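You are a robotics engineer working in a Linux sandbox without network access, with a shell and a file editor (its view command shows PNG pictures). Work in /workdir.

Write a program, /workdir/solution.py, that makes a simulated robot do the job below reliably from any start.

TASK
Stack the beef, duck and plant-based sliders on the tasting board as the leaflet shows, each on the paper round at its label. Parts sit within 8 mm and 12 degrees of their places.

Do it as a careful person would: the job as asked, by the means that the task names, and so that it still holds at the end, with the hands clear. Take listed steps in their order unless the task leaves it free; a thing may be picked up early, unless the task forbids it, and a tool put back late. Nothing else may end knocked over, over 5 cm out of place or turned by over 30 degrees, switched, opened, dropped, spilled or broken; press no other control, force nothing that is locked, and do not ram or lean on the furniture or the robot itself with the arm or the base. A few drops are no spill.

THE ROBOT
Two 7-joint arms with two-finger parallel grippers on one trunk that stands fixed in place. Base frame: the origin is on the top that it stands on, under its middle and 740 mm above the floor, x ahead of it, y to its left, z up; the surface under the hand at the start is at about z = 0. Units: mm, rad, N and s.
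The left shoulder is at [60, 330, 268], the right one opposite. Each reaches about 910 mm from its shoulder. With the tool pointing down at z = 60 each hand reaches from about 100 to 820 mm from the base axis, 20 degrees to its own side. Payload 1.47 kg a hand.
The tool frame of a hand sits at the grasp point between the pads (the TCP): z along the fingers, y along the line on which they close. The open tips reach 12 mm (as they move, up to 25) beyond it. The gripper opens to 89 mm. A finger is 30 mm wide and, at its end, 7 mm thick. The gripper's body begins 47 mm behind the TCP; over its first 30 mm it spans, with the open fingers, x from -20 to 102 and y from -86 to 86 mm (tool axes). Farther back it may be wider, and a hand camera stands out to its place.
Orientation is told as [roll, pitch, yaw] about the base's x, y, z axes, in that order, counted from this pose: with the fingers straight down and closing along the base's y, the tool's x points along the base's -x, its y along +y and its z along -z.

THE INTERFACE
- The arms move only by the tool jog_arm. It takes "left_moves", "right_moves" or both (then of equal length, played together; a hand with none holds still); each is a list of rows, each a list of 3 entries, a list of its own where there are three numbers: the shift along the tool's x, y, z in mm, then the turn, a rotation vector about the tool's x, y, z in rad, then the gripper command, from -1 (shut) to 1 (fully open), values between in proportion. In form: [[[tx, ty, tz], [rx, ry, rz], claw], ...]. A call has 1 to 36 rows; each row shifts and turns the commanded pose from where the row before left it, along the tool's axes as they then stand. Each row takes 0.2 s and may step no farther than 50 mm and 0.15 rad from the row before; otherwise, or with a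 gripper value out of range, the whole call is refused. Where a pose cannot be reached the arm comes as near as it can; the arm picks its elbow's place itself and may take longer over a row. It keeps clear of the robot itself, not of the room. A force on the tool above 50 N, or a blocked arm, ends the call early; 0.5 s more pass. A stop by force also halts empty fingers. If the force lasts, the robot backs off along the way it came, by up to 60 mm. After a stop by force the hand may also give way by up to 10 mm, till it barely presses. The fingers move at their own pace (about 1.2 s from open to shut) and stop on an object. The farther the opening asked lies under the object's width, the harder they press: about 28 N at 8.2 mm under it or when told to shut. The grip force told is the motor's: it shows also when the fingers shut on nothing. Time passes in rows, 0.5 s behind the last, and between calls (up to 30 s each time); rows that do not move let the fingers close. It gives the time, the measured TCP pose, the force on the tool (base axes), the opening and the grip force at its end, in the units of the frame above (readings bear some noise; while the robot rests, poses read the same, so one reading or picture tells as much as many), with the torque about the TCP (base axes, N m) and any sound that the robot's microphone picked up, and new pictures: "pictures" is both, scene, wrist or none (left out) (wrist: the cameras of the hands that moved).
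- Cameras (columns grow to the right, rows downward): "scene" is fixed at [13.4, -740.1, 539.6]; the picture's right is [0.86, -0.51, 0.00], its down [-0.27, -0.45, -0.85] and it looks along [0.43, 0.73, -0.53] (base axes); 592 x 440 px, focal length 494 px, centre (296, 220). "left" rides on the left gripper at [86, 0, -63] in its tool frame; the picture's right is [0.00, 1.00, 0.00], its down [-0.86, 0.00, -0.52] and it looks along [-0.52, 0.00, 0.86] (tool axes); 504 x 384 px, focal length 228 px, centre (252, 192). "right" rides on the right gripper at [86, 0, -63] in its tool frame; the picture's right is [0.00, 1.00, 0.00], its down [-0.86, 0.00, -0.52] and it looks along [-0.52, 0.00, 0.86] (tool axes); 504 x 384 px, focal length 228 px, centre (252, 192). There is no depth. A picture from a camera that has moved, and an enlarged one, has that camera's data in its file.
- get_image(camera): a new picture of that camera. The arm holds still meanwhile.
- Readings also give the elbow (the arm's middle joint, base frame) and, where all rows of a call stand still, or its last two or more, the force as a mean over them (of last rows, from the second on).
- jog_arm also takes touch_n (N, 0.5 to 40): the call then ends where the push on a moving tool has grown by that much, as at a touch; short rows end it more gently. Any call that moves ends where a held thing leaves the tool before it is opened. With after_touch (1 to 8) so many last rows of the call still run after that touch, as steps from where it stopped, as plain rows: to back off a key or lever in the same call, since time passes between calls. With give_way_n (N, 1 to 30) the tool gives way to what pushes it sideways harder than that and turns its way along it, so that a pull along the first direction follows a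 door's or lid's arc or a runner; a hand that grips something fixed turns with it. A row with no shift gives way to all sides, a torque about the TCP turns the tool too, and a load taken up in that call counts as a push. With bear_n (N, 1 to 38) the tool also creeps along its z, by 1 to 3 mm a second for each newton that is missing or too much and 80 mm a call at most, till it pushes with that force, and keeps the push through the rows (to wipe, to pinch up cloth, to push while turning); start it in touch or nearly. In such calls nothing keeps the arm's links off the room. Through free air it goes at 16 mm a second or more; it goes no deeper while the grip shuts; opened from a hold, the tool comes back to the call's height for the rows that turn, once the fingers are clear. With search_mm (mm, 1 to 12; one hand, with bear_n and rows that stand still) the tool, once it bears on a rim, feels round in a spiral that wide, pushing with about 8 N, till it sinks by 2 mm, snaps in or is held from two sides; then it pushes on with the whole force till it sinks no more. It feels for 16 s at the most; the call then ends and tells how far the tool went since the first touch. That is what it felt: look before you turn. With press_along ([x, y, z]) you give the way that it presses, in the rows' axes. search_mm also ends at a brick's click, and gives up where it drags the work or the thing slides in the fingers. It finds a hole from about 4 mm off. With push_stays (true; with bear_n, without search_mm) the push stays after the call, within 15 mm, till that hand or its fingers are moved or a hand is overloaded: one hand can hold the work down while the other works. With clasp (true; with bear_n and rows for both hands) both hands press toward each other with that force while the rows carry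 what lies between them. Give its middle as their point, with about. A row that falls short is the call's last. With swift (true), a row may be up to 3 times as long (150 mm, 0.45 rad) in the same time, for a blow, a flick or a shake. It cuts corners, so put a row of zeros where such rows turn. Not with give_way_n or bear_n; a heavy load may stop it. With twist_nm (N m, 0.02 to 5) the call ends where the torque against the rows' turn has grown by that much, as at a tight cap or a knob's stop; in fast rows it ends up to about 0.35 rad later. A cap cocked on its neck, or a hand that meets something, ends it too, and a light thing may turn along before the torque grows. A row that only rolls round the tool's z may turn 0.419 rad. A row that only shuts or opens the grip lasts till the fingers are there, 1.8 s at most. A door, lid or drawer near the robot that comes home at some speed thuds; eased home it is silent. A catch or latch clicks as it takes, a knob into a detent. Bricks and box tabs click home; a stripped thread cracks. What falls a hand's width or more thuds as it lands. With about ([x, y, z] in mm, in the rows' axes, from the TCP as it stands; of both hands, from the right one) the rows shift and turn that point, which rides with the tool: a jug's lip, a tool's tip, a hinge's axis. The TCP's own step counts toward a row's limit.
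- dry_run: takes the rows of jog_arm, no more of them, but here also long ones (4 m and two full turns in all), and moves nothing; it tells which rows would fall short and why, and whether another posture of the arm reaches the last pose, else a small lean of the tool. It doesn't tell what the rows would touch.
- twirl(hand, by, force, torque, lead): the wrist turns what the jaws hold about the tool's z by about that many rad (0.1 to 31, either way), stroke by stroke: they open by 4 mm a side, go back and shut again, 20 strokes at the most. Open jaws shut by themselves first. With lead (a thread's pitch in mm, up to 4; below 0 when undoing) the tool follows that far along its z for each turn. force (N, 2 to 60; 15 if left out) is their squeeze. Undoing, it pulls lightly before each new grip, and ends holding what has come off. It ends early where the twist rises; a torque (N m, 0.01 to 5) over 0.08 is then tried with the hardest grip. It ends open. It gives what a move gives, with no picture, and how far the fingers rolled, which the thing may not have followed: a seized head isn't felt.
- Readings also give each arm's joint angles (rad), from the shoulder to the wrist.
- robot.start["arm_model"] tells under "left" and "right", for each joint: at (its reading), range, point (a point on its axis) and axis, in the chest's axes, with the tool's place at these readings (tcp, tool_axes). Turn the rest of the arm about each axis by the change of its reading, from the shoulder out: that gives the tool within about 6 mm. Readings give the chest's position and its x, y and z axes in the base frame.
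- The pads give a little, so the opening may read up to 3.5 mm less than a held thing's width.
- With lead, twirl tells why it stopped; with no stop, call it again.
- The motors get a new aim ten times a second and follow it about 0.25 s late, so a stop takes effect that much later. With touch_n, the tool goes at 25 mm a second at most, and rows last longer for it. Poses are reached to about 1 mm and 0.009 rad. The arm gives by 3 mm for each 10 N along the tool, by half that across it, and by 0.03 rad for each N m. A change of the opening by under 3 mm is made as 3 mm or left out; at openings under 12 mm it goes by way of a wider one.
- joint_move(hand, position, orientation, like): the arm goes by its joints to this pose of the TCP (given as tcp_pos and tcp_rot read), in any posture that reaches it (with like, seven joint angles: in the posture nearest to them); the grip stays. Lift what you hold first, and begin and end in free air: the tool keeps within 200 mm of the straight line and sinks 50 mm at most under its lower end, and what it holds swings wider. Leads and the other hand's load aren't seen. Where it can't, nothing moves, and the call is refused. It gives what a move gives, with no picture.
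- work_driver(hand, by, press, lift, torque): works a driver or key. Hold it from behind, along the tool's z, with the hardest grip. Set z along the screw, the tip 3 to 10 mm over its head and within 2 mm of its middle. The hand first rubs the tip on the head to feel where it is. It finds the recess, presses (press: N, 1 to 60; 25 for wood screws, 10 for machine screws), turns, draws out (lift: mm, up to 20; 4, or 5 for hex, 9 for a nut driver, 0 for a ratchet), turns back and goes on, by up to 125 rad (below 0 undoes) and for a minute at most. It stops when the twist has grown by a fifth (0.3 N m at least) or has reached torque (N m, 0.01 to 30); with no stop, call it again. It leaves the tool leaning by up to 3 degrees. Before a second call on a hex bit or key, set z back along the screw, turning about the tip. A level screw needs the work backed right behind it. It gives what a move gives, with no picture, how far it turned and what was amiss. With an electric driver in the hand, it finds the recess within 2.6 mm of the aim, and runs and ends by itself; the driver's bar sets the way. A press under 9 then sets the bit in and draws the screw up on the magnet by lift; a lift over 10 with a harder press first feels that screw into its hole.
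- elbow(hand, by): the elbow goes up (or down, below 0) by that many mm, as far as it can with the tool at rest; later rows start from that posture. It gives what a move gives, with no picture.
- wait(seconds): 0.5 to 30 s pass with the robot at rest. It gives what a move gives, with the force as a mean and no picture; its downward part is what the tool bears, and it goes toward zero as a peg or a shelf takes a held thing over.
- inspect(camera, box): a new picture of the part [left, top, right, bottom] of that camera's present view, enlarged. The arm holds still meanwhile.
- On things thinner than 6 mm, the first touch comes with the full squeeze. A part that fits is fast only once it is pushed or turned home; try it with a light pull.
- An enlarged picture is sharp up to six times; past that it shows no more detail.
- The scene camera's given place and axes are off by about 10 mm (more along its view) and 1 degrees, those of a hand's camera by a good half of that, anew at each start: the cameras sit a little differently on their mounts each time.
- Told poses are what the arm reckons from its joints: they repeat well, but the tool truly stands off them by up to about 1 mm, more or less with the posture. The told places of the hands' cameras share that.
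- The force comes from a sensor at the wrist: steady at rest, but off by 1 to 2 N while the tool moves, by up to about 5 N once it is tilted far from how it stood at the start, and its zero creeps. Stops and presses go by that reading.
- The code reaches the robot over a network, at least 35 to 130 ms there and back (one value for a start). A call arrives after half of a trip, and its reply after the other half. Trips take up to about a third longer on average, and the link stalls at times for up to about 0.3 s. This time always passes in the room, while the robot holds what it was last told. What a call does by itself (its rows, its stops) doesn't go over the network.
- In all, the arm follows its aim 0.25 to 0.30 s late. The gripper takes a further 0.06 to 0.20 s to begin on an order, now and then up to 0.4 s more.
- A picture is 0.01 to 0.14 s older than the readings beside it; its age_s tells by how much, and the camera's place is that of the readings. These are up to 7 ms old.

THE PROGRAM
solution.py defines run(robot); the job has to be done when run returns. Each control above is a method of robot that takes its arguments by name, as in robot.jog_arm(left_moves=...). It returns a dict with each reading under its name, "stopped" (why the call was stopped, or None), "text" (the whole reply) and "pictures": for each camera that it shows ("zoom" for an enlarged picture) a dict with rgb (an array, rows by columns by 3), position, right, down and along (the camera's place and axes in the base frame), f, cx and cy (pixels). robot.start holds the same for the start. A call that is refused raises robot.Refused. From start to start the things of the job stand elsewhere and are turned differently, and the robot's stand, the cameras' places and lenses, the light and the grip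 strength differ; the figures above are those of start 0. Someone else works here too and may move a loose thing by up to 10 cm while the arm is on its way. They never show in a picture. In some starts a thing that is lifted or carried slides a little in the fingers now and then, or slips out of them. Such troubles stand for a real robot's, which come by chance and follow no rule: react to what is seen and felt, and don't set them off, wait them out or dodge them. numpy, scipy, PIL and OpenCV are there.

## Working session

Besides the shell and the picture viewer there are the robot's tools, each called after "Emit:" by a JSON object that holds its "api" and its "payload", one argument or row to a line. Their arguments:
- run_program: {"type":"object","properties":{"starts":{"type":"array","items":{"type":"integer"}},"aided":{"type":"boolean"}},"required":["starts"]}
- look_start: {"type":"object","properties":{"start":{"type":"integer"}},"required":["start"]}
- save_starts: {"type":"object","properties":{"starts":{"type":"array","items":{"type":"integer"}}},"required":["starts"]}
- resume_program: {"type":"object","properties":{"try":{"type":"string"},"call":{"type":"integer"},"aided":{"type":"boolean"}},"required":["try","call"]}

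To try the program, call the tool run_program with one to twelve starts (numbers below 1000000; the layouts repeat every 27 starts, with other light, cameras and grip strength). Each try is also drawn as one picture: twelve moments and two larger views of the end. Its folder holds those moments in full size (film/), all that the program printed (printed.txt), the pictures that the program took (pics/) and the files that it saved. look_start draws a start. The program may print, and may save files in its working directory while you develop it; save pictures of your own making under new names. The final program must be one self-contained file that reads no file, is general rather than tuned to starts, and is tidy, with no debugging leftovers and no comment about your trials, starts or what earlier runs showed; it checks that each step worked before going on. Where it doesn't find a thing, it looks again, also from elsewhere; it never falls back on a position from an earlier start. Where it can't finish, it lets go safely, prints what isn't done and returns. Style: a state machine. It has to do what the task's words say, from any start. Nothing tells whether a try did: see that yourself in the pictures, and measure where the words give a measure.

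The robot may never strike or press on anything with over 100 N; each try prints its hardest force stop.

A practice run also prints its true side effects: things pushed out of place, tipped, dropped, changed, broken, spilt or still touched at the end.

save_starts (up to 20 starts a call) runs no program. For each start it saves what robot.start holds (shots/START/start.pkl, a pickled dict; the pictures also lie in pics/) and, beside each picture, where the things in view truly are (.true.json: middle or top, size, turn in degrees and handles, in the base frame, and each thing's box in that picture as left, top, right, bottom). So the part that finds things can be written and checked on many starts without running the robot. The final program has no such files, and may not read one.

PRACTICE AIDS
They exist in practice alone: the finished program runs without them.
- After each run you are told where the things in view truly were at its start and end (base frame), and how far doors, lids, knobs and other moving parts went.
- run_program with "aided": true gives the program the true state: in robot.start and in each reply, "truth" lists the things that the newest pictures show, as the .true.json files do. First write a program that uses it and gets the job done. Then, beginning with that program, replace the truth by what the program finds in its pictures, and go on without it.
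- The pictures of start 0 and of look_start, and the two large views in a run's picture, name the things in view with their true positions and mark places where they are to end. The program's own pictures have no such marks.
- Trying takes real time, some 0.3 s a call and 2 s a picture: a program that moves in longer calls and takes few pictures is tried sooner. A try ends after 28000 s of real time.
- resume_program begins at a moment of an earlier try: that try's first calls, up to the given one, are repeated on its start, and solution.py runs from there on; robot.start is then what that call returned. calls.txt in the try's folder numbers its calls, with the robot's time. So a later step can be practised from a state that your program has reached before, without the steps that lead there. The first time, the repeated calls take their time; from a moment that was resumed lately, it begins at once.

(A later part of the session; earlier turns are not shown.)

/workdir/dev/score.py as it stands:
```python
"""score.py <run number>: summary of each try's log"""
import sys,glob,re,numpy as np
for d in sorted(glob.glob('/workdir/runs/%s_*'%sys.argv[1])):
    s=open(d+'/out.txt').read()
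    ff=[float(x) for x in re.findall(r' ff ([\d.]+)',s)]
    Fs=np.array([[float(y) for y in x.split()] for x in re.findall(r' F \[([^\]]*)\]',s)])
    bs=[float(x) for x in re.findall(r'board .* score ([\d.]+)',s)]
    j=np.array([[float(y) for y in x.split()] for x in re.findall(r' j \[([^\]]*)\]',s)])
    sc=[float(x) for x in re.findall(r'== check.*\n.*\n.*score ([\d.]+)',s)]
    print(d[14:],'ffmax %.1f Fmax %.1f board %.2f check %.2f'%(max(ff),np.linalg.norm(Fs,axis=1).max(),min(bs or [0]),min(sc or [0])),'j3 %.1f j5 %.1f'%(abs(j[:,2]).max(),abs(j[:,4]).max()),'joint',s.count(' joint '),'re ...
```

```bash
cd /workdir/dev; cat src/5_job.py
```

```text
# ---------------------------------------------------------- the state machine

class State(Enum):
    SURVEY = auto()      # sweep the table with both cameras and find the board
    CALIBRATE = auto()   # fit the cameras, read the labels, find the parts and pans
    CHOOSE = auto()      # pick the next layer and a part for it
    SEARCH = auto()      # look for a part that is not where it was
    APPROACH = auto()    # plan the move and line the fingers up on the part
    GRASP = auto()       # reach down, squeeze lightly, lift
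    CARRY = auto()       # take the part over its stack
    SET_DOWN = auto()    # lower it, centre it, let go
    CHECK = auto()       # measure it on the stack
    REVIEW = auto()      # measure the tops of all stacks
    END = auto()


PLACED_WITHIN = 4.5      # a part farther from its place is set again
KEPT_WITHIN = 6.0        # the same, for one that was in its place before
GRIP_FORCES = (1.0, 2.2, 5.5)   # the least that holds a part, the aim, the most that won't dent it
TRIES_PER_PART = 10
SURVEY_LINES = (300, 380, 270)  # the x of one sweep after the other
HOVER = 50.0             # of the fingertips over a part's underside, to look at it


class Job:
    def __init__(self, robot):
        self.robot = robot
        self.arms = [Arm(robot, "left"), Arm(robot, "right")]
        self.table = Table()
        self.views, self.surveys = [], 0
        self.stack = self.part = self.plan = None
        self.grip = None          # the held part's state in the tool's axes
        self.sag = 0.0            # how far it has slid down in the fingers
        self.view = None          # the latest view of it there
        self.shaken = False       # whether something has fallen since the stacks were measured
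        self.trail = []           # places where a lost part may be
        self.shunned = []         # yaws at which the fingers were blocked
        self.tries = {}

    def run(self):
        steps = {State.SURVEY: self.survey, State.CALIBRATE: self.calibrate,
                 State.CHOOSE: self.choose, State.SEARCH: self.search,
                 State.APPROACH: self.approach, State.GRASP: self.grasp,
                 State.CARRY: self.carry, State.SET_DOWN: self.set_down,
                 State.CHECK: self.check, State.REVIEW: self.review}
        state = State.SURVEY
        try:
            while state is not State.END:
                state = steps[state]()
        except (self.robot.Refused, ValueError) as error:
            print(f"Stopped in state {state.name}: {error}")
        self.let_go()
        for arm in self.arms:
            self.park(arm)
        self.report()

    def report(self):
        built = {stack.name: stack.built for stack in self.table.stacks}
        for name, (_, layers) in SLIDERS.items():
            lacking = ", ".join(kind.name for kind in layers[built.get(name, 0):])
            print(f"The {name} slider " + (f"is not done. It lacks: {lacking}." if lacking
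                                           else "is stacked."))

    # ---- moving the empty hand

    def free_route(self, arm, goal):
        return route(self.table, arm, arm.pose, goal, hand_points(arm.opening), 24, 40)

    def travel(self, arm, goal):
        """Take the empty hand to a pose; True if it got there."""
        if arm.move(self.free_route(arm, goal)):
            return True
        self.straighten(arm)
        return arm.move(self.free_route(arm, goal))

    def straighten(self, arm):
        """Rise into free air and take the twist out of the arm."""
        pose = arm.pose._replace(z=max(arm.pose.z, 190))
        clear = arm.within_reach(np.array([pose._replace(x=min(pose.x, 400), lean=0)]))[0]
        arm.move([pose, clear], step=30)
        arm.straighten()

    def park(self, arm):
        if not arm.parked:
            xy = arm.column + 400 * heading(0.9 * arm.sign)
            self.travel(arm, Pose(*xy, 260, arm.unwound(xy, 2.6 * arm.sign)))
            arm.parked = True

    def use(self, arm):
        """Make an arm the working one, with the other out of its way."""
        for other in self.arms:
            if other is not arm:
                self.park(other)
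        self.arm = arm
        arm.pause()

    def arms_by_nearness(self, xy):
        return sorted(self.arms, key=lambda arm: distance(arm.column, xy))

    def turn_to(self, xy):
        """Change arms if the working one is too far from a place."""
        if distance(self.arm.column, xy) > 660:
            self.use(self.arms_by_nearness(xy)[0])

    def look_from(self, xy, z, yaw):
        """A view with the working hand as near to a pose as it can safely get."""
        arm = self.arm
        pose = np.array([Pose(xy[0], xy[1], z, arm.unwound(xy, yaw))])
        pose[:, 0] -= np.maximum(past_leaflet(pose, hand_points(arm.opening)) + 10, 0)
        self.travel(arm, arm.within_reach(pose)[0])
        return arm.look()

    def look_around(self, xy, stations):
        """Views of a place from (height, turn of the hand from the arm's line) stations."""
        arm = self.arm
        yaws = [arm.bearing(xy) + np.pi + arm.sign * turn for _, turn in stations]
        order = list(zip(stations, yaws))
        if abs(yaws[-1] - arm.pose.yaw) < abs(yaws[0] - arm.pose.yaw):
            order.reverse()
        return [self.look_from(xy, z, yaw) for (z, _), yaw in order]

    def sweep(self, x):
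        """Views of the whole table, from a line across it."""
        views = []
        for arm in sorted(self.arms, key=lambda arm: arm is not self.arm):
            self.use(arm)
            for y in sorted((-80, 110, 300, 480), reverse=arm.parked):
                views.append(self.look_from(np.array([x, y * arm.sign]), 250, arm.sign * np.pi / 2))
        return views

    # ---- states

    def survey(self):
        self.views += self.sweep(SURVEY_LINES[self.surveys])
        self.surveys += 1
        self.table.board = find_board(self.views)
        return State.CALIBRATE if self.table.board else self.survey_again()

    def survey_again(self):
        if self.surveys < len(SURVEY_LINES):
            return State.SURVEY
        print("The board with its labels was not found.")
        return State.END

    def calibrate(self):
        table = self.table
        for arm in sorted(self.arms, key=lambda arm: arm is not self.arm):
            self.use(arm)
            self.views += self.look_around(table.board.centre,
                                           ((170, -2.1), (115, -0.9), (200, 0.3), (130, 1.5)))
        misfit, counts = calibrate(self.views, table.board)
        names = read_labels(self.views, table.board) if misfit < 0.6 and min(counts) >= 7 else None
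        if not names:
            self.views = []
            return self.survey_again()
        table.stacks = [Stack(name, table.board, index) for index, name in enumerate(names)]
        table.loose = find_parts(self.views, ALL_PARTS)
        for size, buns in ((BUN_PAN, True), (FILLING_PAN, False)):
            parts = [part for part in table.loose if (part.kind in BUNS) == buns]
            if len(parts) >= 4:
                table.pans.append(fit_pan(self.views, parts, size))
        return State.CHOOSE

    def choose(self):
        table = self.table
        if self.stack is None:
            in_work = [stack for stack in table.stacks if stack.in_work]
            if not in_work:
                return State.REVIEW
            layer = min(stack.built for stack in in_work)
            due = [stack for stack in in_work if stack.built == layer]
            column = self.arms[due[0].layers[layer] not in BUNS].column
            self.stack = max(due, key=lambda stack: distance(stack.centre, column))
        stack = self.stack
        kind, task = stack.layers[stack.built], (stack, stack.built)
        self.tries[task] = self.tries.get(task, 0) + 1
        if self.tries[task] > TRIES_PER_PART:
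            return self.give_up(f"The {kind.name} could not be put in its place.")
        if self.part not in table.loose:
            spare = [part for part in table.loose if part.kind is kind]
            if self.trail or not spare:
                return State.SEARCH
            self.part = min(spare, key=lambda part: distance(part.centre, stack.centre))
        if stack.holds(self.part, stack.built, PLACED_WITHIN):
            table.loose.remove(self.part)
            return self.advance()
        return State.APPROACH

    def advance(self):
        """The part lies on its stack."""
        self.stack.built += 1
        return self.move_on()

    def give_up(self, trouble):
        """Leave this slider as it is; the others can still be finished."""
        print(trouble)
        self.stack.given_up = True
        return self.move_on()

    def move_on(self):
        self.stack = self.part = None
        self.trail, self.shunned = [], []
        return State.REVIEW if self.shaken else State.CHOOSE

    def lose(self, *places):
        """Strike the part from the record and note where to look for it."""
        if self.part in self.table.loose:
            self.table.loose.remove(self.part)
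        self.part, self.grip = None, None
        self.trail = gather([np.array(place[:2]) for place in places], 120)
        return State.CHOOSE

    def search(self):
        table, kind = self.table, self.stack.layers[self.stack.built]
        trail, self.trail = self.trail, []
        for views in self.lookouts(trail):
            for stray in table.strays(views, kind)[:3]:
                self.turn_to(stray.centre)
                z = max(stray.top + 75, 130)
                near = self.look_around(stray.centre[:2], ((z, -1.4), (z, 0), (z, 1.4)))
                part = table.measure(near, stray, shift=4)
                if part.score > SEEN and not table.knows(near, part):
                    table.loose.append(part)
                    self.part = part
                    return State.CHOOSE
        if any(part.kind is kind for part in table.loose):
            return State.CHOOSE
        return self.give_up(f"The {kind.name} was not found.")

    def lookouts(self, trail):
        """Sets of views that cover ever more of the table."""
        for place in trail:
            yield self.look_around(place, ((200, -1.0), (200, 1.0)))
        yield self.sweep(300)
        yield self.sweep(390) + self.sweep(200)

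    def pick_pose(self, plan, level, opening=None):
        return Pose(*poses_around(self.part.centre, level, plan.pick_yaw, plan.pick_lean,
                                  opening or plan.opening, plan.pick_lean - plan.put_lean))

    def put_pose(self, plan, level):
        return Pose(*poses_around(self.stack.centre, level, plan.put_yaw, plan.put_lean,
                                  self.part.kind.width))

    def make_plan(self):
        """Choose an arm and a plan that it can follow from where it is."""
        part, stack = self.part, self.stack
        for arm in self.arms_by_nearness((part.centre[:2] + stack.centre) / 2
                                         + [0, 200 if part.kind in BUNS else -200]):
            self.use(arm)
            for straightened in (False, True):
                if arm.twisted or straightened:
                    self.straighten(arm)
                options = plans(self.table, arm, part, stack, self.shunned)
                for _, plan in zip(range(12 if straightened else 3), options):
                    pick = self.pick_pose(plan, part.bottom)
                    path = np.vstack([
                        self.free_route(arm, self.pick_pose(plan, part.bottom + HOVER)), pick,
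                        carry_route(self.table, arm, pick, self.put_pose(plan, stack.top),
                                    hand_points(part.kind.width), stack, part)])
                    if arm.reaches(path):
                        return plan
        return None

    def approach(self):
        table, part = self.table, self.part
        self.plan = plan = self.make_plan()
        if not plan:
            return self.give_up(f"No way was found to take the {part.kind.name}.")
        arm, planned = self.arm, part.centre.copy()
        arm.open_to(plan.opening)
        if not self.travel(arm, self.pick_pose(plan, part.bottom + HOVER)):
            self.shunned.append(plan.pick_yaw)
            return State.CHOOSE
        view = arm.look()
        seen = table.follow(view, part)
        for other in table.loose:
            if other is not part and distance(other.centre, planned) < 130 \
                    and best_views([view], other.centre, 1):
                table.follow(view, other)
        for _ in range(6):
            if not seen:
                self.shunned.append(plan.pick_yaw)
                return self.lose(part.centre)
            if distance(part.centre, planned) > 8:
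                return self.watch()
            ready = self.pick_pose(plan, part.top + 6)
            floor = table.lowest(np.array([ready]), hand_points(plan.opening), 2)[0]
            ready = ready._replace(z=max(ready.z, floor + 3))
            if not arm.move([ready._replace(z=max(arm.pose.z, ready.z)), ready], step=20):
                break
            before = part.centre.copy()
            seen = table.follow(arm.look(), part)
            if seen and distance(part.centre, before) < 2:
                return State.GRASP
        self.shunned.append(plan.pick_yaw)
        return State.CHOOSE

    def watch(self):
        """The part has been moved: see where it has come to lie before planning anew."""
        self.arm.rise_to(max(self.arm.pose.z, self.part.top + 90))
        for _ in range(8):
            before = self.part.centre.copy()
            if not self.table.follow(self.arm.look(), self.part):
                return self.lose(before)
            if distance(self.part.centre, before) < 1.5:
                break
        return State.CHOOSE

    def grasp(self):
        table, arm, part, plan = self.table, self.arm, self.part, self.plan
        kind, ready = part.kind, arm.pose
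        on_hard_floor = part.tilt == 0 and part.bottom <= BOARD_TOP
        goal = self.pick_pose(plan, part.bottom - 3 * on_hard_floor)
        if arm.off(goal._replace(z=ready.z)) > 1.9:
            arm.move([goal._replace(z=ready.z)])
        arm.move([goal], step=2.2, touch_n=2)
        level = arm.pose.z - self.pick_pose(plan, 0).z
        if level > part.bottom + min(kind.height - 6, 7):
            self.shunned.append(plan.pick_yaw)
            arm.rise_to(ready.z + 30)
            return State.CHOOSE
        if on_hard_floor:
            level = max(level, part.bottom - 1)
            if level < part.bottom + 2:
                part.state[2] += level - part.bottom
        closed = self.pick_pose(plan, level + TIP_CLEARANCE, kind.width - kind.squeeze - 1)
        arm.move([goal._replace(z=closed.z)], step=5)
        if not self.squeeze(kind):
            arm.open_to(plan.opening)
            arm.rise_to(ready.z + 30)
            return self.lose(part.centre)
        table.loose.remove(part)
        self.take_note(part)
        self.trail = [part.centre.copy()]
        lifted = arm.pose._replace(z=arm.pose.z + 20)
        for _ in range(2):
            if arm.move([lifted], step=10):
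                break
        return State.CARRY if self.still_held() else self.dropped()

    def squeeze(self, kind):
        """Close until the part is held, but lightly; False if nothing is felt."""
        least, aim, most = GRIP_FORCES
        under = kind.squeeze
        for _ in range(4):
            self.arm.open_to(kind.width - under)
            force = self.arm.grip_force()
            if least <= force <= most:
                break
            under += float(np.clip((aim - force) / kind.stiffness, -2, 1.5))
        return force >= least

    def take_note(self, part):
        """Remember how a part sits in the fingers."""
        axes = self.arm.axes
        self.grip = ((part.centre - self.arm.position) @ axes,
                     axes.T @ rotations(part.state[None])[0])

    def held(self, pose=None):
        """Where the held part is, or would be at a pose, if it has not slid."""
        pose = self.arm.pose if pose is None else pose
        axes = tool_axes(pose)
        frame = axes @ self.grip[1]
        tilt = np.cross([0, 0, 1], frame[:, 2])[:2]
        yaw = np.arctan2(frame[1, 0] - frame[0, 1], frame[0, 0] + frame[1, 1])
        return Part(self.part.kind, np.r_[pose[:3] + axes @ self.grip[0], tilt, yaw])

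    def still_held(self):
        """Feel and look between the fingers; the part may have slid in them or out of them."""
        self.view = self.arm.look()
        expected = self.held()
        part = fit_part([self.view], expected, shift=1, rise=3.5)
        seen = part.score > SEEN and distance(part.centre, expected.centre) < 4
        self.sag = float(np.clip(expected.bottom - part.bottom, 0, 9)) if seen else 6.0
        return self.arm.read("finger_force") > 0.7 or self.arm.grip_force() > 0.5 \
            or seen and part.score > SEEN + 0.15 and self.sag < 5

    def dropped(self):
        """The fingers are empty: get clear, then see to the stacks and look for the part."""
        arm = self.arm
        here, self.shaken = arm.position, True
        arm.rise_to(here[2] + 40)
        arm.open_to(self.plan.opening)
        return self.lose(here, (here + self.trail[0]) / 2, *self.trail)

    def loaded_hand(self):
        kind = self.part.kind
        rim = at_height(kind.width / 2 * circle(12), -kind.height / 2 - self.sag)
        return np.vstack([hand_points(kind.width), self.grip[0] + rim @ self.grip[1].T])

    def resting_pose(self):
        """The pose at which the held part rests on the stack, centred and square to the board."""
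        pose = np.array(self.put_pose(self.plan, self.stack.top))
        ideal = self.stack.part(self.stack.built)
        if ideal.kind.square:
            pose[3] += wrap(ideal.yaw - self.held(pose).yaw, np.pi / 2)
        pose[:3] += ideal.centre - self.held(pose).centre
        return Pose(*pose)

    def carry(self):
        arm, board_checked = self.arm, False
        for attempt in range(4):
            rest = self.resting_pose()
            goal = rest._replace(z=rest.z + 14 + self.sag)
            arrived = arm.move(carry_route(self.table, arm, arm.pose, goal, self.loaded_hand(),
                                           self.stack), step=22)
            if not self.still_held():
                return self.dropped()
            if arrived and (board_checked or self.follow_board([self.view])):
                return State.SET_DOWN
            board_checked |= arrived
            if not arrived and attempt:
                self.straighten(arm)
        self.let_go()
        self.shunned.append(self.plan.pick_yaw)
        return self.lose(*self.trail)

    def follow_board(self, views):
        """True if the views show the board in its place; if not, it is looked for."""
        board = self.table.board
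        found, score = fit_board(views, board, 3)
        if score > BOARD_SEEN and distance(found.centre, board.centre) < 3.5:
            return True
        views = self.look_around(board.centre, ((170, -0.7), (170, 0.7)))
        found, score = refind_board(views, board)
        if score > BOARD_SEEN and np.abs(found.place(ROUNDS) - board.place(ROUNDS)).max() > 2.5:
            board.centre, board.yaw = found.centre, found.yaw
        return False

    def set_down(self):
        arm, stack, kind = self.arm, self.stack, self.part.kind
        rest = self.resting_pose()
        for _ in range(3):
            above = rest._replace(z=rest.z + 6 + self.sag)
            arm.move([above._replace(z=max(above.z, arm.pose.z)), above], step=10)
            arm.move([rest], step=1.6, touch_n=2)
            expected = self.held()
            guess = Part.lying(kind, expected.centre, stack.top, expected.yaw)
            part = fit_part([arm.look()], guess, shift=3)
            if part.score < SEEN - 0.1:
                break
            along = heading(rest.yaw)    # the only way in which the pads let it shift
            slid = (part.centre - expected.centre)[:2] @ along
            part.state[:2] = expected.centre[:2] + 0.7 * slid * along    # one view is not exact
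            if stack.holds(part, stack.built, 2.4):
                break
            self.take_note(part)
            self.sag = 0.0
            rest = self.resting_pose()
            arm.rise_to(arm.pose.z + 5, step=5)
        arm.open_to(kind.width + 10)
        self.grip = None
        arm.rise_to(arm.pose.z + HOVER, step=15)
        return State.CHECK

    def check(self):
        stack = self.stack
        part = fit_part([self.arm.look()], stack.part(stack.built))
        if not stack.holds(part, stack.built, PLACED_WITHIN):
            return self.lose(stack.centre, *self.trail)
        return self.advance()

    def review(self):
        table = self.table
        self.shaken = False
        begun = [stack for stack in table.stacks if stack.built and not stack.given_up]
        for stack in sorted(begun, key=lambda stack: distance(stack.centre, self.arm.position)):
            self.turn_to(stack.centre)
            z = stack.top + 75
            views = self.look_around(stack.centre, ((z, -0.8), (z, 0.8)))
            self.follow_board(views)
            part = fit_part(views, stack.part(stack.built - 1), shift=4, rise=3, tilt=0.05)
            if not stack.holds(part, stack.built - 1, KEPT_WITHIN):
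                stack.built -= 1
                self.stack, self.shaken = stack, True
                return self.lose(stack.centre)
        return State.CHOOSE if any(stack.in_work for stack in table.stacks) else State.END

    def let_go(self):
        """Set a part that is still held down where it was taken from."""
        if self.grip is None:
            return
        arm = self.arm
        pose = np.array([arm.pose._replace(x=self.trail[0][0], y=self.trail[0][1])])
        pose[:, 2] = self.table.lowest(pose, self.loaded_hand(), 0) + 12
        arm.move(route(self.table, arm, arm.pose, pose[0], self.loaded_hand(), 13, 16), step=22)
        arm.move([arm.pose._replace(z=arm.pose.z - 40)], step=2, touch_n=2)
        arm.open_to(self.part.kind.width + 10)
        self.grip = None
        arm.rise_to(arm.pose.z + HOVER)


def run(robot):
    Job(robot).run()
```

```bash
cd /workdir/dev; python3 score.py 029; cat wrap.py; for s in 145 146 147; do ls ../runs/029_start$s; grep -n 'ff 1[0-9]\|ff 2[0-9]' ../runs/029_start$s/out.txt | head; done
```

```text
029_start143 ffmax 4.4 Fmax 2.5 board 0.28 check 0.69 j3 2.4 j5 0.7 joint 6 refused 0 dry 0 short 0 sound 0
029_start144 ffmax 4.4 Fmax 2.6 board 0.26 check 0.73 j3 1.1 j5 0.7 joint 5 refused 0 dry 0 short 0 sound 0
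029_start145 ffmax 21.1 Fmax 2.6 board 0.28 check 0.73 j3 1.2 j5 0.7 joint 6 refused 0 dry 0 short 0 sound 0
029_start146 ffmax 18.3 Fmax 6.0 board 0.30 check 0.63 j3 1.7 j5 0.8 joint 5 refused 0 dry 0 short 0 sound 0
029_start147 ffmax 20.5 Fmax 4.0 board 0.29 check 0.73 j3 2.3 j5 0.7 joint 4 refused 0 dry 0 short 0 sound 0
029_start148 ffmax 10.1 Fmax 2.4 board 0.30 check 0.72 j3 1.1 j5 1.0 joint 6 refused 0 dry 0 short 0 sound 0


# ======================= development harness (not part of the solution) =======================
import pickle as _pk, traceback as _tb, time as _time
np.set_printoptions(precision=1, suppress=True, linewidth=200)
_OUT = open('out.txt', 'w'); _LOG = []; _BRIEF = []
_KN = {'slider bun heel':HEEL,'sesame slider crown':CROWN,'cheddar beef patty':BEEF,'white cheese duck patty':DUCK,'plain plant-based patty':PLANT,'tomato slice':TOMATO,'red onion slice':ONION,'pickle slice':PICKLE}
def _p(*a): print(*a, file=_OUT, flush=True)
class _Proxy:
    def __init__(s, r): s.r = r; s.start = r.start; s.Refused = r.Refused; s.job = None; s.clock = 0; s.truth = None; s.n = 0; s.hook = None
    def __getattr__(s, name):
        def call(**k):
            if s.hook and name == 'jog_arm':
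                rep = s.hook(s, k)
                if rep: return rep
            return s.do(name, **k)
        return call
    def do(s, name, **k):
        s.n += 1
        try: rep = getattr(s.r, name)(**k)
        except s.Refused as e: _p('   #%d REFUSED' % s.n, name, e); raise
        side = k.get('hand') or ('left' if 'left_moves' in k else 'right' if 'right_moves' in k else s.job.arm.side)
        if name == 'dry_run':
            if 'short' in rep['text']: _p('   #%d dry' % s.n, rep['text'][:200].replace('\n', ' '))
            return rep
        if name == 'get_image':
            a = [a for a in s.job.arms if a.side == k['camera']][0]; s.truth = rep.get('truth')
            _LOG.append(dict(tag=s.state, n=s.n, side=a.side, pos=a.position, axes=a.axes, width=a.read('grip_width'), truth=s.truth, mount=a.camera.mount, white=a.camera.white, kind=s.job.part and s.job.part.kind.name, cam={x: v for x, v in rep['pictures'][a.side].items() if x != 'rgb'}))
            _p('   #%d look %d' % (s.n, len(_LOG) - 1)); return rep
        s.clock = rep['clock']
        extra = [l for l in rep['text'].split('\n') if 'sound' in l or 'short' in l]
        _p('   #%d %s %s%s' % (s.n, name[:5], side[0], len(k.get(side + '_moves', [])) or ''), np.array(rep[side + '_tcp_pos']), 'rot', np.round(rep[side + '_tcp_rot'], 2).tolist(), 'w %.1f ff %.1f' % (rep[side + '_grip_width'], rep[side + '_finger_force']), 'F', np.array(rep[side + '_contact_force']), 'j', np.array(rep[side + '_joint angles']), (rep['stopped'] or '')[:70], *[e[:120] for e in extra])
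        return rep
_fit_part = fit_part
def fit_part(views, guess, shift=5.0, rise=0.0, tilt=0.0):
    p = _fit_part(views, guess, shift, rise, tilt)
    px = _STATE.get('px')
    if px and px.state not in ('calibrate', 'search'):
        ts = [t for t in (px.truth or []) if _KN.get(t['name']) is p.kind]
        t = min(ts, key=lambda t: np.linalg.norm(t['centre'] - p.centre), default=None)
        _p('      fit', p.kind.name, p.centre, 'tilt %.0f yaw %.0f score %.2f' % (np.degrees(p.tilt), np.degrees(wrap(p.yaw, np.pi / 2)), p.score), 'moved', p.centre - guess.centre, *(('err', p.centre - t['centre'], 'ttilt', t['tilt']) if t else ()))
    return p
_fit_board = fit_board
def fit_board(views, board, shift):
    b, sc = _fit_board(views, board, shift)
    if shift < 5: _p('      board', b.centre - board.centre, 'yaw %.1f score %.2f' % (np.degrees(b.yaw - board.yaw), sc))
    return b, sc
_strays, _measure = Table.strays, Table.measure
def _err(p):
    ts = [t for t in (_STATE['px'].truth or []) if _KN.get(t['name']) is p.kind]
    t = min(ts, key=lambda t: np.linalg.norm(t['centre'] - p.centre), default=None)
    return '%s tilt %.0f score %.2f' % (p.centre, np.degrees(p.tilt), p.score) + (' err %s ttilt %s' % (p.centre - t['centre'], t['tilt']) if t else '')
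def _st(s, views, kind):
    r = _strays(s, views, kind)
    for p in r[:3]: _p('      stray', kind.name, _err(p))
    return r
def _me(s, views, guess, shift):
    p = _measure(s, views, guess, shift)
    if shift < 7: _p('      measured', _err(p))
    return p
Table.strays, Table.measure = _st, _me
_gf = Arm.grip_force
def _g(s):
    f = _gf(s); j = _STATE['px'].job
    _p('      GRIP', _STATE['px'].state, j.part and j.part.kind.name.replace(' ', '_'), '%.1f %.1f %.1f' % (j.part.kind.width - s.opening if j.part else 0, s.read('grip_width'), f))
    return f
Arm.grip_force = _g
_STATE = {}
def run(robot):
    px = _Proxy(robot); job = Job(px); px.job = job; px.state = ''; _STATE['px'] = px
    def wrapstate(name):
        f = getattr(job, name)
        def g():
            px.state = name
            _p('== %s t=%.0f' % (name, px.clock), job.stack and (job.stack.name, job.stack.built), job.part and job.part.kind.name)
            if name == 'grasp': _p('   plan', np.round(job.plan, 2).tolist())
            r = f()
            normal = dict(survey='CALIBRATE', calibrate='CHOOSE', approach='GRASP', grasp='CARRY', carry='SET_DOWN', set_down='CHECK', check='CHOOSE', review='END').get(name)
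            if name == 'calibrate':
                _p('   parts', [(p.kind.name[:6], p.centre[:2].round().tolist(), round(p.score, 2)) for p in job.table.loose], [a.camera.mount * [1, 1, 1, 100, 100, 100] for a in job.arms], job.table.board, job.table.pans)
                if len(job.table.loose) < 15: _BRIEF.append('unseen %d' % (15 - len(job.table.loose)))
            if name == 'search' or normal and r.name != normal or name == 'check' and job.trail:
                if r.name != 'REVIEW' and (name != 'review' or job.stack): _BRIEF.append('%s(%s%s #%d)' % (name, job.stack.name if job.stack else '', job.stack.built if job.stack else '', px.n))
            return r
        setattr(job, name, g)
    for st in State:
        if st.name != 'END': wrapstate(st.name.lower())
    if 'inject' in globals(): inject(px, job)
    t0 = _time.process_time()
    try: job.run()
    except Exception: _p(_tb.format_exc()); print(_tb.format_exc()[-700:])
    finally: _pk.dump(_LOG, open('log.pkl', 'wb'))
    print('t=%.0f calls=%d cpu=%.0f' % (px.clock, px.n, _time.process_time() - t0), *_BRIEF)
calls.txt
film
film.png
log.pkl
out.txt
pics
printed.txt
solution.py
638:   #414 jog_a l1 [322.2 426.7  30.3] rot [-0.0, -0.07, -2.3] w 50.8 ff 21.1 F [-1.3 -1.1  1.7] j [ 0.2 -0.2 -0.6  2.9 -0.1  0.5  0.6] 
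calls.txt
film
film.png
log.pkl
out.txt
pics
printed.txt
solution.py
100:   #76 jog_a l1 [262.  366.3  30.8] rot [0.0, -0.07, 3.04] w 45.5 ff 14.4 F [-1.9  0.2  5.7] j [ 0.4 -0.5 -0.8  3.1 -0.7  0.6  0.2] 
367:   #242 wait r [ 394.5 -410.3   29.8] rot [0.0, -0.0, -3.14] w 40.5 ff 15.0 F [-0.1 -0.1  0.8] j [ 0.2  0.  -0.4  2.7  0.   0.4 -0.3] 
405:   #265 jog_a r1 [ 233.7 -304.7   31.5] rot [-0.0, -0.21, -2.72] w 51.9 ff 13.6 F [-0.4  0.1  3. ] j [ 0.3 -0.4 -0.2  3.1 -0.2  0.7 -0.1] 
444:   #290 jog_a r1 [ 415.6 -242.1   30.9] rot [0.0, 0.0, -2.0] w 32.3 ff 17.3 F [ 0.  -0.3  1.3] j [ 0.5  0.1 -0.2  2.6  0.1  0.4 -0.9] 
614:   #401 wait l [340.5 331.4  28.9] rot [-0.0, 0.0, 2.94] w 50.8 ff 18.3 F [-0.8 -0.1  0.3] j [ 0.1 -0.2 -0.2  2.9 -0.1  0.4 -0.2] 
calls.txt
film
film.png
log.pkl
out.txt
pics
printed.txt
solution.py
227:   #153 jog_a r1 [333.6 -71.5  29.4] rot [-0.0, 0.0, 3.04] w 49.3 ff 20.5 F [-1.2 -1.3  3.6] j [ 1.   0.1 -0.2  2.6  0.1  0.4  0.8] 
354:   #232 jog_a r1 [ 318.2 -154.4   29.4] rot [0.0, 0.0, -2.4] w 41.3 ff 17.6 F [-0.2 -0.2 -0.3] j [ 0.8 -0.1 -0.2  2.8 -0.   0.4 -0.1] 
433:   #282 wait r [349.9  13.5  30.5] rot [0.01, -0.0, -2.2] w 30.4 ff 12.4 F [ 0.   0.9 -0.7] j [ 0.8  0.3  0.   2.3 -0.   0.5 -0. ] 
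```

```bash
cd /workdir/runs; sed -n 630,646p 029_start145/out.txt | cut -c1-170; echo ....; sed -n 92,108p 029_start146/out.txt | cut -c1-170; echo ....; sed -n 360,372p 029_start146/out.txt | cut -c1-170; echo ...; sed -n 400,412p 029_start146/out.txt | cut -c1-170; echo ...; sed -n 438,450p 029_start146/out.txt | cut -c1-170;  echo ...; sed -n 608,620p 029_start146/out.txt | cut -c1-170; echo ...; sed -n 220,234p 029_start147/out.txt | cut -c1-170; cat 029_start146/printed.txt | tail -8
```

```text
      fit bun crown [323.5 428.6  18. ] tilt 0 yaw 0 score 0.81 moved [ 0.5 -0.4  0. ] err [1.5 0.6 0. ] ttilt 0
   #410 jog_a l2 [322.8 427.3  58.3] rot [0.0, -0.07, -2.31] w 68.1 ff 0.1 F [-0.5 -0.9  0.1] j [ 0.1 -0.3 -0.5  2.9 -0.2  0.6  0.6] 
   #411 look 103
      fit bun crown [323.4 428.4  18. ] tilt 0 yaw 0 score 0.79 moved [-0.1 -0.2  0. ] err [1.4 0.4 0. ] ttilt 0
== grasp t=531 ('beef', 4) bun crown
   plan [68.0, 3.98, 0.07, 2.93, 0.07]
   #412 jog_a l17 [322.5 427.   24.5] rot [0.0, -0.07, -2.31] w 68.1 ff 0.3 F [-0.9 -0.4  0.3] j [ 0.2 -0.1 -0.6  2.9 -0.1  0.4  0.5] stopped in row 17 (left hand): the f
   #413 jog_a l2 [322.1 426.7  29.8] rot [0.0, -0.07, -2.31] w 68.1 ff 0.0 F [-0.9 -0.4  0.1] j [ 0.2 -0.2 -0.6  2.9 -0.1  0.5  0.5] 
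   #414 jog_a l1 [322.2 426.7  30.3] rot [-0.0, -0.07, -2.3] w 50.8 ff 21.1 F [-1.3 -1.1  1.7] j [ 0.2 -0.2 -0.6  2.9 -0.1  0.5  0.6] 
   #415 wait l [322.3 426.7  30.1] rot [0.0, -0.07, -2.3] w 53.1 ff 1.5 F [-0.9 -0.4 -0.2] j [ 0.2 -0.2 -0.6  2.9 -0.1  0.5  0.6] 
   #416 wait l [322.3 426.7  30.1] rot [0.0, -0.07, -2.3] w 53.1 ff 1.9 F [-1.  -0.3 -0.3] j [ 0.2 -0.2 -0.6  2.9 -0.1  0.5  0.6] 
   #417 wait l [322.3 426.7  30.1] rot [0.0, -0.07, -2.3] w 53.1 ff 2.4 F [-0.9 -0.5 -0.1] j [ 0.2 -0.2 -0.6  2.9 -0.1  0.5  0.6] 
      GRIP grasp bun_crown 3.3 53.1 1.9
   #418 jog_a l3 [321.9 427.3  35.3] rot [0.0, -0.07, -2.3] w 53.1 ff 1.9 F [-1.  -0.7  0. ] j [ 0.1 -0.2 -0.6  2.9 -0.1  0.5  0.6] stopped in row 1 (left hand): the held
   #419 jog_a l2 [322.5 427.5  50.2] rot [0.0, -0.07, -2.3] w 53.1 ff 1.5 F [-1.  -0.3  0. ] j [ 0.1 -0.3 -0.5  2.9 -0.2  0.6  0.6] 
   #420 look 104
      fit bun crown [323.3 427.6  36.5] tilt 0 yaw -0 score 0.77 moved [-0.3 -1.6 -1.7] err [ 0.3 -1.4 -1.5] ttilt 0
....
      fit bun heel [297.7 443.2  12. ] tilt 0 yaw 0 score 0.79 moved [-0.6  0.7  0. ] err [-0.3 -0.8  0. ] ttilt 0
   #72 jog_a l3 [260.9 366.   46.9] rot [0.0, -0.07, 3.04] w 68.0 ff 0.1 F [ 0.  -0.4  0.2] j [ 0.4 -0.6 -0.7  3.1 -0.7  0.7  0.2] 
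   #73 look 23
      fit bun heel [262.7 366.   12. ] tilt 0 yaw 0 score 0.81 moved [0.5 0.2 0. ] err [-0.3  0.   0. ] ttilt 0
== grasp t=119 ('beef', 0) bun heel
   plan [68.0, 3.04, 0.07, 2.62, 0.07]
   #74 jog_a l12 [262.  366.3  24.3] rot [0.0, -0.07, 3.04] w 68.0 ff 0.1 F [ 0.3 -0.3  0.7] j [ 0.4 -0.5 -0.8  3.1 -0.7  0.6  0.2] stopped in row 12 (left hand): the for
   #75 jog_a l2 [261.5 366.   29.4] rot [0.0, -0.07, 3.04] w 68.0 ff 0.2 F [-0.1 -0.2  0.5] j [ 0.4 -0.5 -0.8  3.1 -0.7  0.6  0.2] 
   #76 jog_a l1 [262.  366.3  30.8] rot [0.0, -0.07, 3.04] w 45.5 ff 14.4 F [-1.9  0.2  5.7] j [ 0.4 -0.5 -0.8  3.1 -0.7  0.6  0.2] 
   #77 wait l [261.9 366.1  29.7] rot [0.0, -0.07, 3.04] w 50.4 ff 3.4 F [ 0.2 -0.3  0.1] j [ 0.4 -0.5 -0.8  3.1 -0.7  0.6  0.2] 
   #78 wait l [261.7 366.1  29.8] rot [0.0, -0.07, 3.04] w 58.7 ff 0.0 F [ 0.  -0.3  0.1] j [ 0.4 -0.5 -0.8  3.1 -0.7  0.6  0.2] 
   #79 wait l [262.2 366.   31.1] rot [-0.0, -0.07, 3.04] w 45.5 ff 0.1 F [ 0.1 -0.4  0.3] j [ 0.4 -0.5 -0.8  3.1 -0.7  0.6  0.2] 
   #80 wait l [262.1 366.2  29.8] rot [0.0, -0.07, 3.04] w 49.9 ff 8.2 F [-0.2 -0.1  1.7] j [ 0.4 -0.5 -0.8  3.1 -0.7  0.6  0.2] 
   #81 wait l [262.  366.2  30.1] rot [0.0, -0.07, 3.04] w 51.7 ff 5.3 F [-0.5  0.   1.6] j [ 0.4 -0.5 -0.8  3.1 -0.7  0.6  0.2] 
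   #82 wait l [262.1 366.2  30.3] rot [0.0, -0.07, 3.04] w 50.8 ff 3.0 F [-0.5 -0.2  1.8] j [ 0.4 -0.5 -0.8  3.1 -0.7  0.6  0.2] 
   #83 wait l [262.1 366.2  30.3] rot [0.0, -0.07, 3.04] w 50.8 ff 2.8 F [-0.4 -0.4  2. ] j [ 0.4 -0.5 -0.8  3.1 -0.7  0.6  0.2] 
   #84 wait l [262.1 366.2  30.3] rot [0.0, -0.07, 3.04] w 50.8 ff 2.6 F [-0.2 -0.2  1.9] j [ 0.4 -0.5 -0.8  3.1 -0.7  0.6  0.2] 
....
   #238 look 65
      fit tomato slice [ 393.6 -410.5    9. ] tilt 0 yaw 0 score 0.71 moved [0.1 0.3 0. ] err [0.6 0.5 0. ] ttilt 0
== grasp t=341 ('duck', 2) tomato slice
   plan [62.0, 3.14, 0.0, 3.77, 0.0]
   #239 jog_a r9 [ 393.3 -409.9   24.8] rot [0.0, 0.0, -3.14] w 61.6 ff 0.1 F [-0.2  0.   0.8] j [ 0.2  0.  -0.4  2.7  0.   0.4 -0.3] stopped in row 9 (right hand): the f
   #240 jog_a r2 [ 394.  -410.3   30.1] rot [0.0, -0.0, -3.14] w 61.6 ff 0.1 F [-0.4 -0.5  0.3] j [ 0.2  0.  -0.4  2.7  0.   0.4 -0.3] 
   #241 jog_a r1 [ 394.3 -410.3   29.3] rot [0.0, -0.0, -3.14] w 45.5 ff 1.3 F [-0.1 -0.4  0.3] j [ 0.2  0.  -0.4  2.7  0.   0.4 -0.3] stopped in row 1 (right hand): the 
   #242 wait r [ 394.5 -410.3   29.8] rot [0.0, -0.0, -3.14] w 40.5 ff 15.0 F [-0.1 -0.1  0.8] j [ 0.2  0.  -0.4  2.7  0.   0.4 -0.3] 
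   #243 wait r [ 394.4 -410.3   29.7] rot [0.0, -0.0, -3.14] w 43.6 ff 3.1 F [-0.1 -0.1  1.1] j [ 0.2  0.  -0.4  2.7  0.   0.4 -0.3] 
   #244 wait r [ 394.4 -410.3   29.7] rot [0.0, -0.0, -3.14] w 43.6 ff 2.3 F [-0.3 -0.3  1.1] j [ 0.2  0.  -0.4  2.7  0.   0.4 -0.3] 
   #245 wait r [ 394.4 -410.3   29.7] rot [0.0, -0.0, -3.14] w 43.6 ff 2.8 F [ 0.  -0.3  1.1] j [ 0.2  0.  -0.4  2.7  0.   0.4 -0.3] 
      GRIP grasp tomato_slice 5.8 43.6 2.7
   #246 jog_a r3 [ 394.  -410.1   49.5] rot [0.0, -0.0, -3.14] w 43.6 ff 2.2 F [ 0.2 -0.2  0. ] j [ 0.2 -0.  -0.4  2.7 -0.   0.5 -0.2] 
...
      fit plant-based patty [ 235.2 -304.3   11. ] tilt 0 yaw 0 score 0.79 moved [-0.   0.4  0. ] err [0.2 0.7 0. ] ttilt 0
== grasp t=372 ('plant', 2) plant-based patty
   plan [67.0, 3.56, 0.21, 3.98, 0.21]
   #263 jog_a r11 [ 234.7 -305.3   26. ] rot [-0.0, -0.21, -2.72] w 67.1 ff 0.0 F [-0.6 -0.4  1.1] j [ 0.3 -0.4 -0.2  3.1 -0.2  0.7 -0.1] stopped in row 11 (right hand): 
   #264 jog_a r2 [ 233.4 -304.8   31.8] rot [-0.0, -0.21, -2.72] w 67.1 ff 0.0 F [-0.2 -0.6  0.4] j [ 0.3 -0.4 -0.2  3.1 -0.2  0.7 -0.1] 
   #265 jog_a r1 [ 233.7 -304.7   31.5] rot [-0.0, -0.21, -2.72] w 51.9 ff 13.6 F [-0.4  0.1  3. ] j [ 0.3 -0.4 -0.2  3.1 -0.2  0.7 -0.1] 
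   #266 wait r [ 233.5 -304.7   31.3] rot [-0.0, -0.21, -2.72] w 52.8 ff 2.6 F [ 0.1 -0.3  1.2] j [ 0.3 -0.4 -0.2  3.1 -0.2  0.7 -0.1] 
   #267 wait r [ 233.6 -304.7   31.7] rot [-0.0, -0.21, -2.72] w 60.1 ff 0.0 F [ 0.  -0.3  0.6] j [ 0.3 -0.4 -0.2  3.1 -0.2  0.7 -0.1] 
   #268 wait r [ 233.6 -304.7   31.7] rot [-0.0, -0.21, -2.72] w 51.9 ff 1.9 F [-0.1 -0.3  0.7] j [ 0.3 -0.4 -0.2  3.1 -0.2  0.7 -0.1] 
   #269 wait r [ 233.6 -304.7   31.7] rot [-0.0, -0.21, -2.72] w 51.9 ff 2.0 F [-0.1 -0.1  0.7] j [ 0.3 -0.4 -0.2  3.1 -0.2  0.7 -0.1] 
   #270 wait r [ 233.6 -304.7   31.7] rot [-0.0, -0.21, -2.72] w 51.9 ff 2.5 F [ 0.2 -0.2  0.7] j [ 0.3 -0.4 -0.2  3.1 -0.2  0.7 -0.1] 
      GRIP grasp plant-based_patty 3.6 51.9 2.1
   #271 jog_a r3 [ 233.3 -305.1   51.4] rot [0.0, -0.2, -2.72] w 51.9 ff 2.1 F [-0.2 -0.4  0.3] j [ 0.3 -0.6 -0.2  3.1 -0.2  0.8 -0.1] 
...
   #287 look 77
      fit pickle slice [ 415.4 -242.     8.5] tilt 0 yaw 0 score 0.82 moved [-0.  0.  0.] err [ 0.4  1.  -0.5] ttilt 0
== grasp t=402 ('beef', 3) pickle slice
   plan [52.0, 4.29, 0.0, 4.19, 0.0]
   #288 jog_a r9 [ 415.6 -242.2   26.6] rot [0.0, 0.0, -1.99] w 51.9 ff 0.4 F [ 0.2 -0.4  1.1] j [ 0.5  0.1 -0.2  2.6  0.1  0.4 -1. ] stopped in row 9 (right hand): the f
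   #289 jog_a r1 [ 415.9 -241.2   30.7] rot [0.0, 0.0, -2.0] w 51.9 ff 0.0 F [-0.1 -0.2  0.7] j [ 0.5  0.1 -0.2  2.6  0.1  0.4 -0.9] 
   #290 jog_a r1 [ 415.6 -242.1   30.9] rot [0.0, 0.0, -2.0] w 32.3 ff 17.3 F [ 0.  -0.3  1.3] j [ 0.5  0.1 -0.2  2.6  0.1  0.4 -0.9] 
   #291 wait r [ 415.6 -242.2   30.1] rot [0.0, 0.0, -2.0] w 36.1 ff 1.5 F [ 0.1 -0.2  0. ] j [ 0.5  0.1 -0.2  2.6  0.1  0.4 -0.9] 
   #292 wait r [ 415.7 -242.2   30.1] rot [0.0, 0.0, -2.0] w 36.1 ff 0.7 F [0.4 0.1 0.2] j [ 0.5  0.1 -0.2  2.6  0.1  0.4 -0.9] 
   #293 wait r [ 415.7 -242.2   30.1] rot [0.0, 0.0, -2.0] w 36.1 ff 1.2 F [ 0.3 -0.3  0. ] j [ 0.5  0.1 -0.2  2.6  0.1  0.4 -0.9] 
      GRIP grasp pickle_slice 5.0 36.1 1.1
   #294 jog_a r3 [ 415.1 -242.    35. ] rot [0.0, 0.0, -2.0] w 36.1 ff 0.9 F [-0.1 -0.5  0.2] j [ 0.5  0.1 -0.2  2.6  0.   0.4 -0.9] stopped in row 1 (right hand): the he
   #295 jog_a r2 [ 416.4 -242.6   49.9] rot [0.0, 0.0, -2.0] w 36.1 ff 1.4 F [-0.1 -0.6  0.3] j [ 0.5  0.  -0.2  2.6  0.   0.5 -0.9] 
...
      fit bun crown [340.3 330.8  18. ] tilt 0 yaw 0 score 0.74 moved [ 0.2 -0.1  0. ] err [ 0.3 -0.2  0. ] ttilt 0
== grasp t=543 ('beef', 4) bun crown
   plan [68.0, 2.93, 0.0, 2.62, 0.0]
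   #398 jog_a l17 [341.5 330.6  23.4] rot [-0.0, 0.0, 2.93] w 67.5 ff 0.3 F [-0.2  0.2  0. ] j [ 0.2 -0.1 -0.2  2.9 -0.1  0.3 -0.2] stopped in row 17 (left hand): the for
   #399 jog_a l2 [340.4 331.4  28. ] rot [-0.0, 0.0, 2.94] w 67.5 ff 0.0 F [-0.5  0.1 -0.8] j [ 0.2 -0.2 -0.2  2.9 -0.1  0.4 -0.2] 
   #400 jog_a l1 [340.5 331.4  28.4] rot [-0.0, 0.0, 2.94] w 58.1 ff 1.7 F [-0.5  0.  -0.7] j [ 0.2 -0.2 -0.2  2.9 -0.1  0.4 -0.2] stopped in row 1 (left hand): the held 
   #401 wait l [340.5 331.4  28.9] rot [-0.0, 0.0, 2.94] w 50.8 ff 18.3 F [-0.8 -0.1  0.3] j [ 0.1 -0.2 -0.2  2.9 -0.1  0.4 -0.2] 
   #402 wait l [340.3 331.4  28.5] rot [-0.0, 0.0, 2.94] w 53.7 ff 2.0 F [-0.5 -0.1 -0.4] j [ 0.1 -0.2 -0.2  2.9 -0.1  0.4 -0.2] 
   #403 wait l [340.4 331.4  28.5] rot [-0.0, 0.0, 2.94] w 53.7 ff 2.5 F [-0.3 -0.2 -0.4] j [ 0.1 -0.2 -0.2  2.9 -0.1  0.4 -0.2] 
   #404 wait l [340.4 331.4  28.5] rot [-0.0, 0.0, 2.94] w 53.7 ff 2.4 F [-0.1 -0.1 -0.5] j [ 0.1 -0.2 -0.2  2.9 -0.1  0.4 -0.2] 
      GRIP grasp bun_crown 3.3 53.7 2.3
   #405 jog_a l3 [339.9 331.3  49.1] rot [-0.0, 0.0, 2.94] w 53.7 ff 2.2 F [-0.1  0.  -0.6] j [ 0.1 -0.3 -0.2  2.9 -0.1  0.5 -0.1] 
   #406 look 102
...
   #149 jog_a r3 [334.1 -71.4  42.9] rot [0.0, -0.0, 3.04] w 66.5 ff 0.0 F [ 0.3 -0.1 -0.6] j [ 1.   0.1 -0.2  2.6  0.   0.5  0.8] 
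   #150 look 41
      fit duck patty [333.1 -71.3  10.5] tilt 0 yaw -10 score 0.82 moved [ 0.2 -0.1  0. ] err [-0.9  0.7 -0.5] ttilt 0
== grasp t=223 ('duck', 1) duck patty
   plan [66.0, 3.04, 0.0, 3.25, 0.0]
   #151 jog_a r10 [332.2 -71.1  23.3] rot [0.0, 0.0, 3.04] w 66.5 ff 0.5 F [ 0.7 -0.1  0.3] j [ 1.   0.1 -0.2  2.6  0.1  0.4  0.8] stopped in row 10 (right hand): the for
   #152 jog_a r2 [333.6 -71.5  28.9] rot [-0.0, 0.0, 3.04] w 66.5 ff 0.0 F [ 0.   0.1 -0.8] j [ 1.   0.1 -0.2  2.6  0.1  0.4  0.8] 
   #153 jog_a r1 [333.6 -71.5  29.4] rot [-0.0, 0.0, 3.04] w 49.3 ff 20.5 F [-1.2 -1.3  3.6] j [ 1.   0.1 -0.2  2.6  0.1  0.4  0.8] 
   #154 wait r [333.2 -70.9  28.8] rot [-0.0, 0.0, 3.04] w 51.4 ff 0.0 F [ 0.1  0.  -0.4] j [ 1.   0.1 -0.2  2.6  0.1  0.4  0.8] 
   #155 wait r [333.3 -71.   28.8] rot [-0.0, 0.0, 3.04] w 51.4 ff 0.7 F [ 0.2 -0.1 -0.5] j [ 1.   0.1 -0.2  2.6  0.1  0.4  0.8] 
   #156 wait r [333.3 -71.   28.8] rot [-0.0, 0.0, 3.04] w 51.4 ff 1.0 F [ 0.3  0.2 -0.4] j [ 1.   0.1 -0.2  2.6  0.1  0.4  0.8] 
      GRIP grasp duck_patty 3.0 51.4 0.6
   #157 jog_a r1 [333.2 -71.   28.8] rot [-0.0, 0.0, 3.04] w 56.3 ff 0.2 F [ 0.3  0.  -0.5] j [ 1.   0.1 -0.2  2.6  0.1  0.4  0.8] 
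   #158 jog_a r1 [333.3 -71.   29.1] rot [-0.0, 0.0, 3.04] w 50.0 ff 2.8 F [ 0.1 -0.3  0.5] j [ 1.   0.1 -0.2  2.6  0.1  0.4  0.8] 
   #159 wait r [333.3 -71.   29.1] rot [-0.0, 0.0, 3.04] w 50.0 ff 3.5 F [ 0.  -0.1  0.6] j [ 1.   0.1 -0.2  2.6  0.1  0.4  0.8] 
The beef slider is stacked.
The duck slider is stacked.
The plant slider is stacked.
t=622 calls=451 cpu=23 approach(plant1 #174) search(plant1 #184)
```

```bash
cd /workdir/dev; for r in 020 021 022 023 024 025 026 028; do python3 score.py $r 2>/dev/null; done; cat ../runs/029_start146/calls.txt | sed -n 74,80p | cut -c1-300
```

```text
020_start1 ffmax 6.9 Fmax 3.8 board 0.26 check 0.67 j3 1.1 j5 0.8 joint 7 refused 0 dry 0 short 0 sound 0
020_start2 ffmax 4.3 Fmax 4.3 board 0.31 check 0.69 j3 1.9 j5 1.2 joint 9 refused 0 dry 0 short 0 sound 0
020_start3 ffmax 4.7 Fmax 3.6 board 0.25 check 0.72 j3 1.9 j5 1.2 joint 6 refused 0 dry 0 short 0 sound 0
020_start4 ffmax 15.0 Fmax 6.0 board 0.29 check 0.68 j3 2.6 j5 1.0 joint 7 refused 1 dry 15 short 3 sound 0
020_start6 ffmax 23.3 Fmax 6.4 board 0.30 check 0.70 j3 1.4 j5 1.2 joint 4 refused 0 dry 0 short 0 sound 0
020_start7 ffmax 4.5 Fmax 3.3 board 0.28 check 0.70 j3 2.0 j5 1.3 joint 8 refused 0 dry 0 short 0 sound 0
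020_start8 ffmax 10.1 Fmax 4.7 board 0.30 check 0.74 j3 1.9 j5 0.9 joint 5 refused 0 dry 0 short 0 sound 0
020_start9 ffmax 18.2 Fmax 3.5 board 0.28 check 0.71 j3 1.9 j5 1.2 joint 5 refused 0 dry 0 short 0 sound 0
021_start10 ffmax 17.6 Fmax 11.9 board 0.24 check 0.69 j3 2.1 j5 1.2 joint 8 refused 0 dry 0 short 0 sound 0
021_start11 ffmax 12.4 Fmax 5.4 board 0.32 check 0.69 j3 1.3 j5 1.2 joint 9 refused 0 dry 0 short 3 sound 0
021_start12 ffmax 4.3 Fmax 3.3 board 0.44 check 0.82 j3 1.1 j5 0.9 joint 3 refused 0 dry 0 short 0 sound 0
021_start13 ffmax 4.9 Fmax 5.6 board 0.30 check 0.71 j3 1.9 j5 1.2 joint 6 refused 0 dry 0 short 0 sound 0
024_start14 ffmax 17.6 Fmax 7.1 board 0.27 check 0.71 j3 1.1 j5 0.8 joint 5 refused 0 dry 0 short 0 sound 0
024_start15 ffmax 17.5 Fmax 6.9 board 0.28 check 0.71 j3 1.1 j5 0.8 joint 7 refused 0 dry 0 short 0 sound 0
024_start17 ffmax 12.4 Fmax 2.5 board 0.28 check 0.73 j3 1.1 j5 0.9 joint 5 refused 0 dry 0 short 0 sound 0
025_start12 ffmax 18.3 Fmax 5.1 board 0.30 check 0.70 j3 1.1 j5 0.9 joint 4 refused 0 dry 0 short 0 sound 0
025_start18 ffmax 11.5 Fmax 3.1 board 0.25 check 0.72 j3 2.1 j5 0.9 joint 5 refused 0 dry 0 short 0 sound 0
025_start19 ffmax 17.8 Fmax 8.1 board 0.28 check 0.73 j3 1.1 j5 0.9 joint 7 refused 0 dry 0 short 0 sound 0
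025_start20 ffmax 4.7 Fmax 3.2 board 0.33 check 0.74 j3 1.1 j5 0.9 joint 6 refused 0 dry 0 short 0 sound 0
026_start22 ffmax 17.0 Fmax 3.0 board 0.06 check 0.70 j3 2.1 j5 1.1 joint 4 refused 0 dry 0 short 0 sound 0
028_start132 ffmax 18.2 Fmax 6.3 board 0.25 check 0.71 j3 1.5 j5 1.1 joint 4 refused 0 dry 0 short 0 sound 0
028_start140 ffmax 6.5 Fmax 2.8 board 0.26 check 0.72 j3 2.1 j5 0.9 joint 9 refused 0 dry 0 short 0 sound 0
028_start142 ffmax 16.9 Fmax 8.7 board 0.31 check 0.73 j3 1.3 j5 0.9 joint 6 refused 0 dry 0 short 0 sound 0
74 122.2 s jog_arm
75 123.2 s jog_arm
76 124.8 s jog_arm
77 125.9 s wait
78 127.0 s wait
79 128.1 s wait
80 129.2 s wait
```

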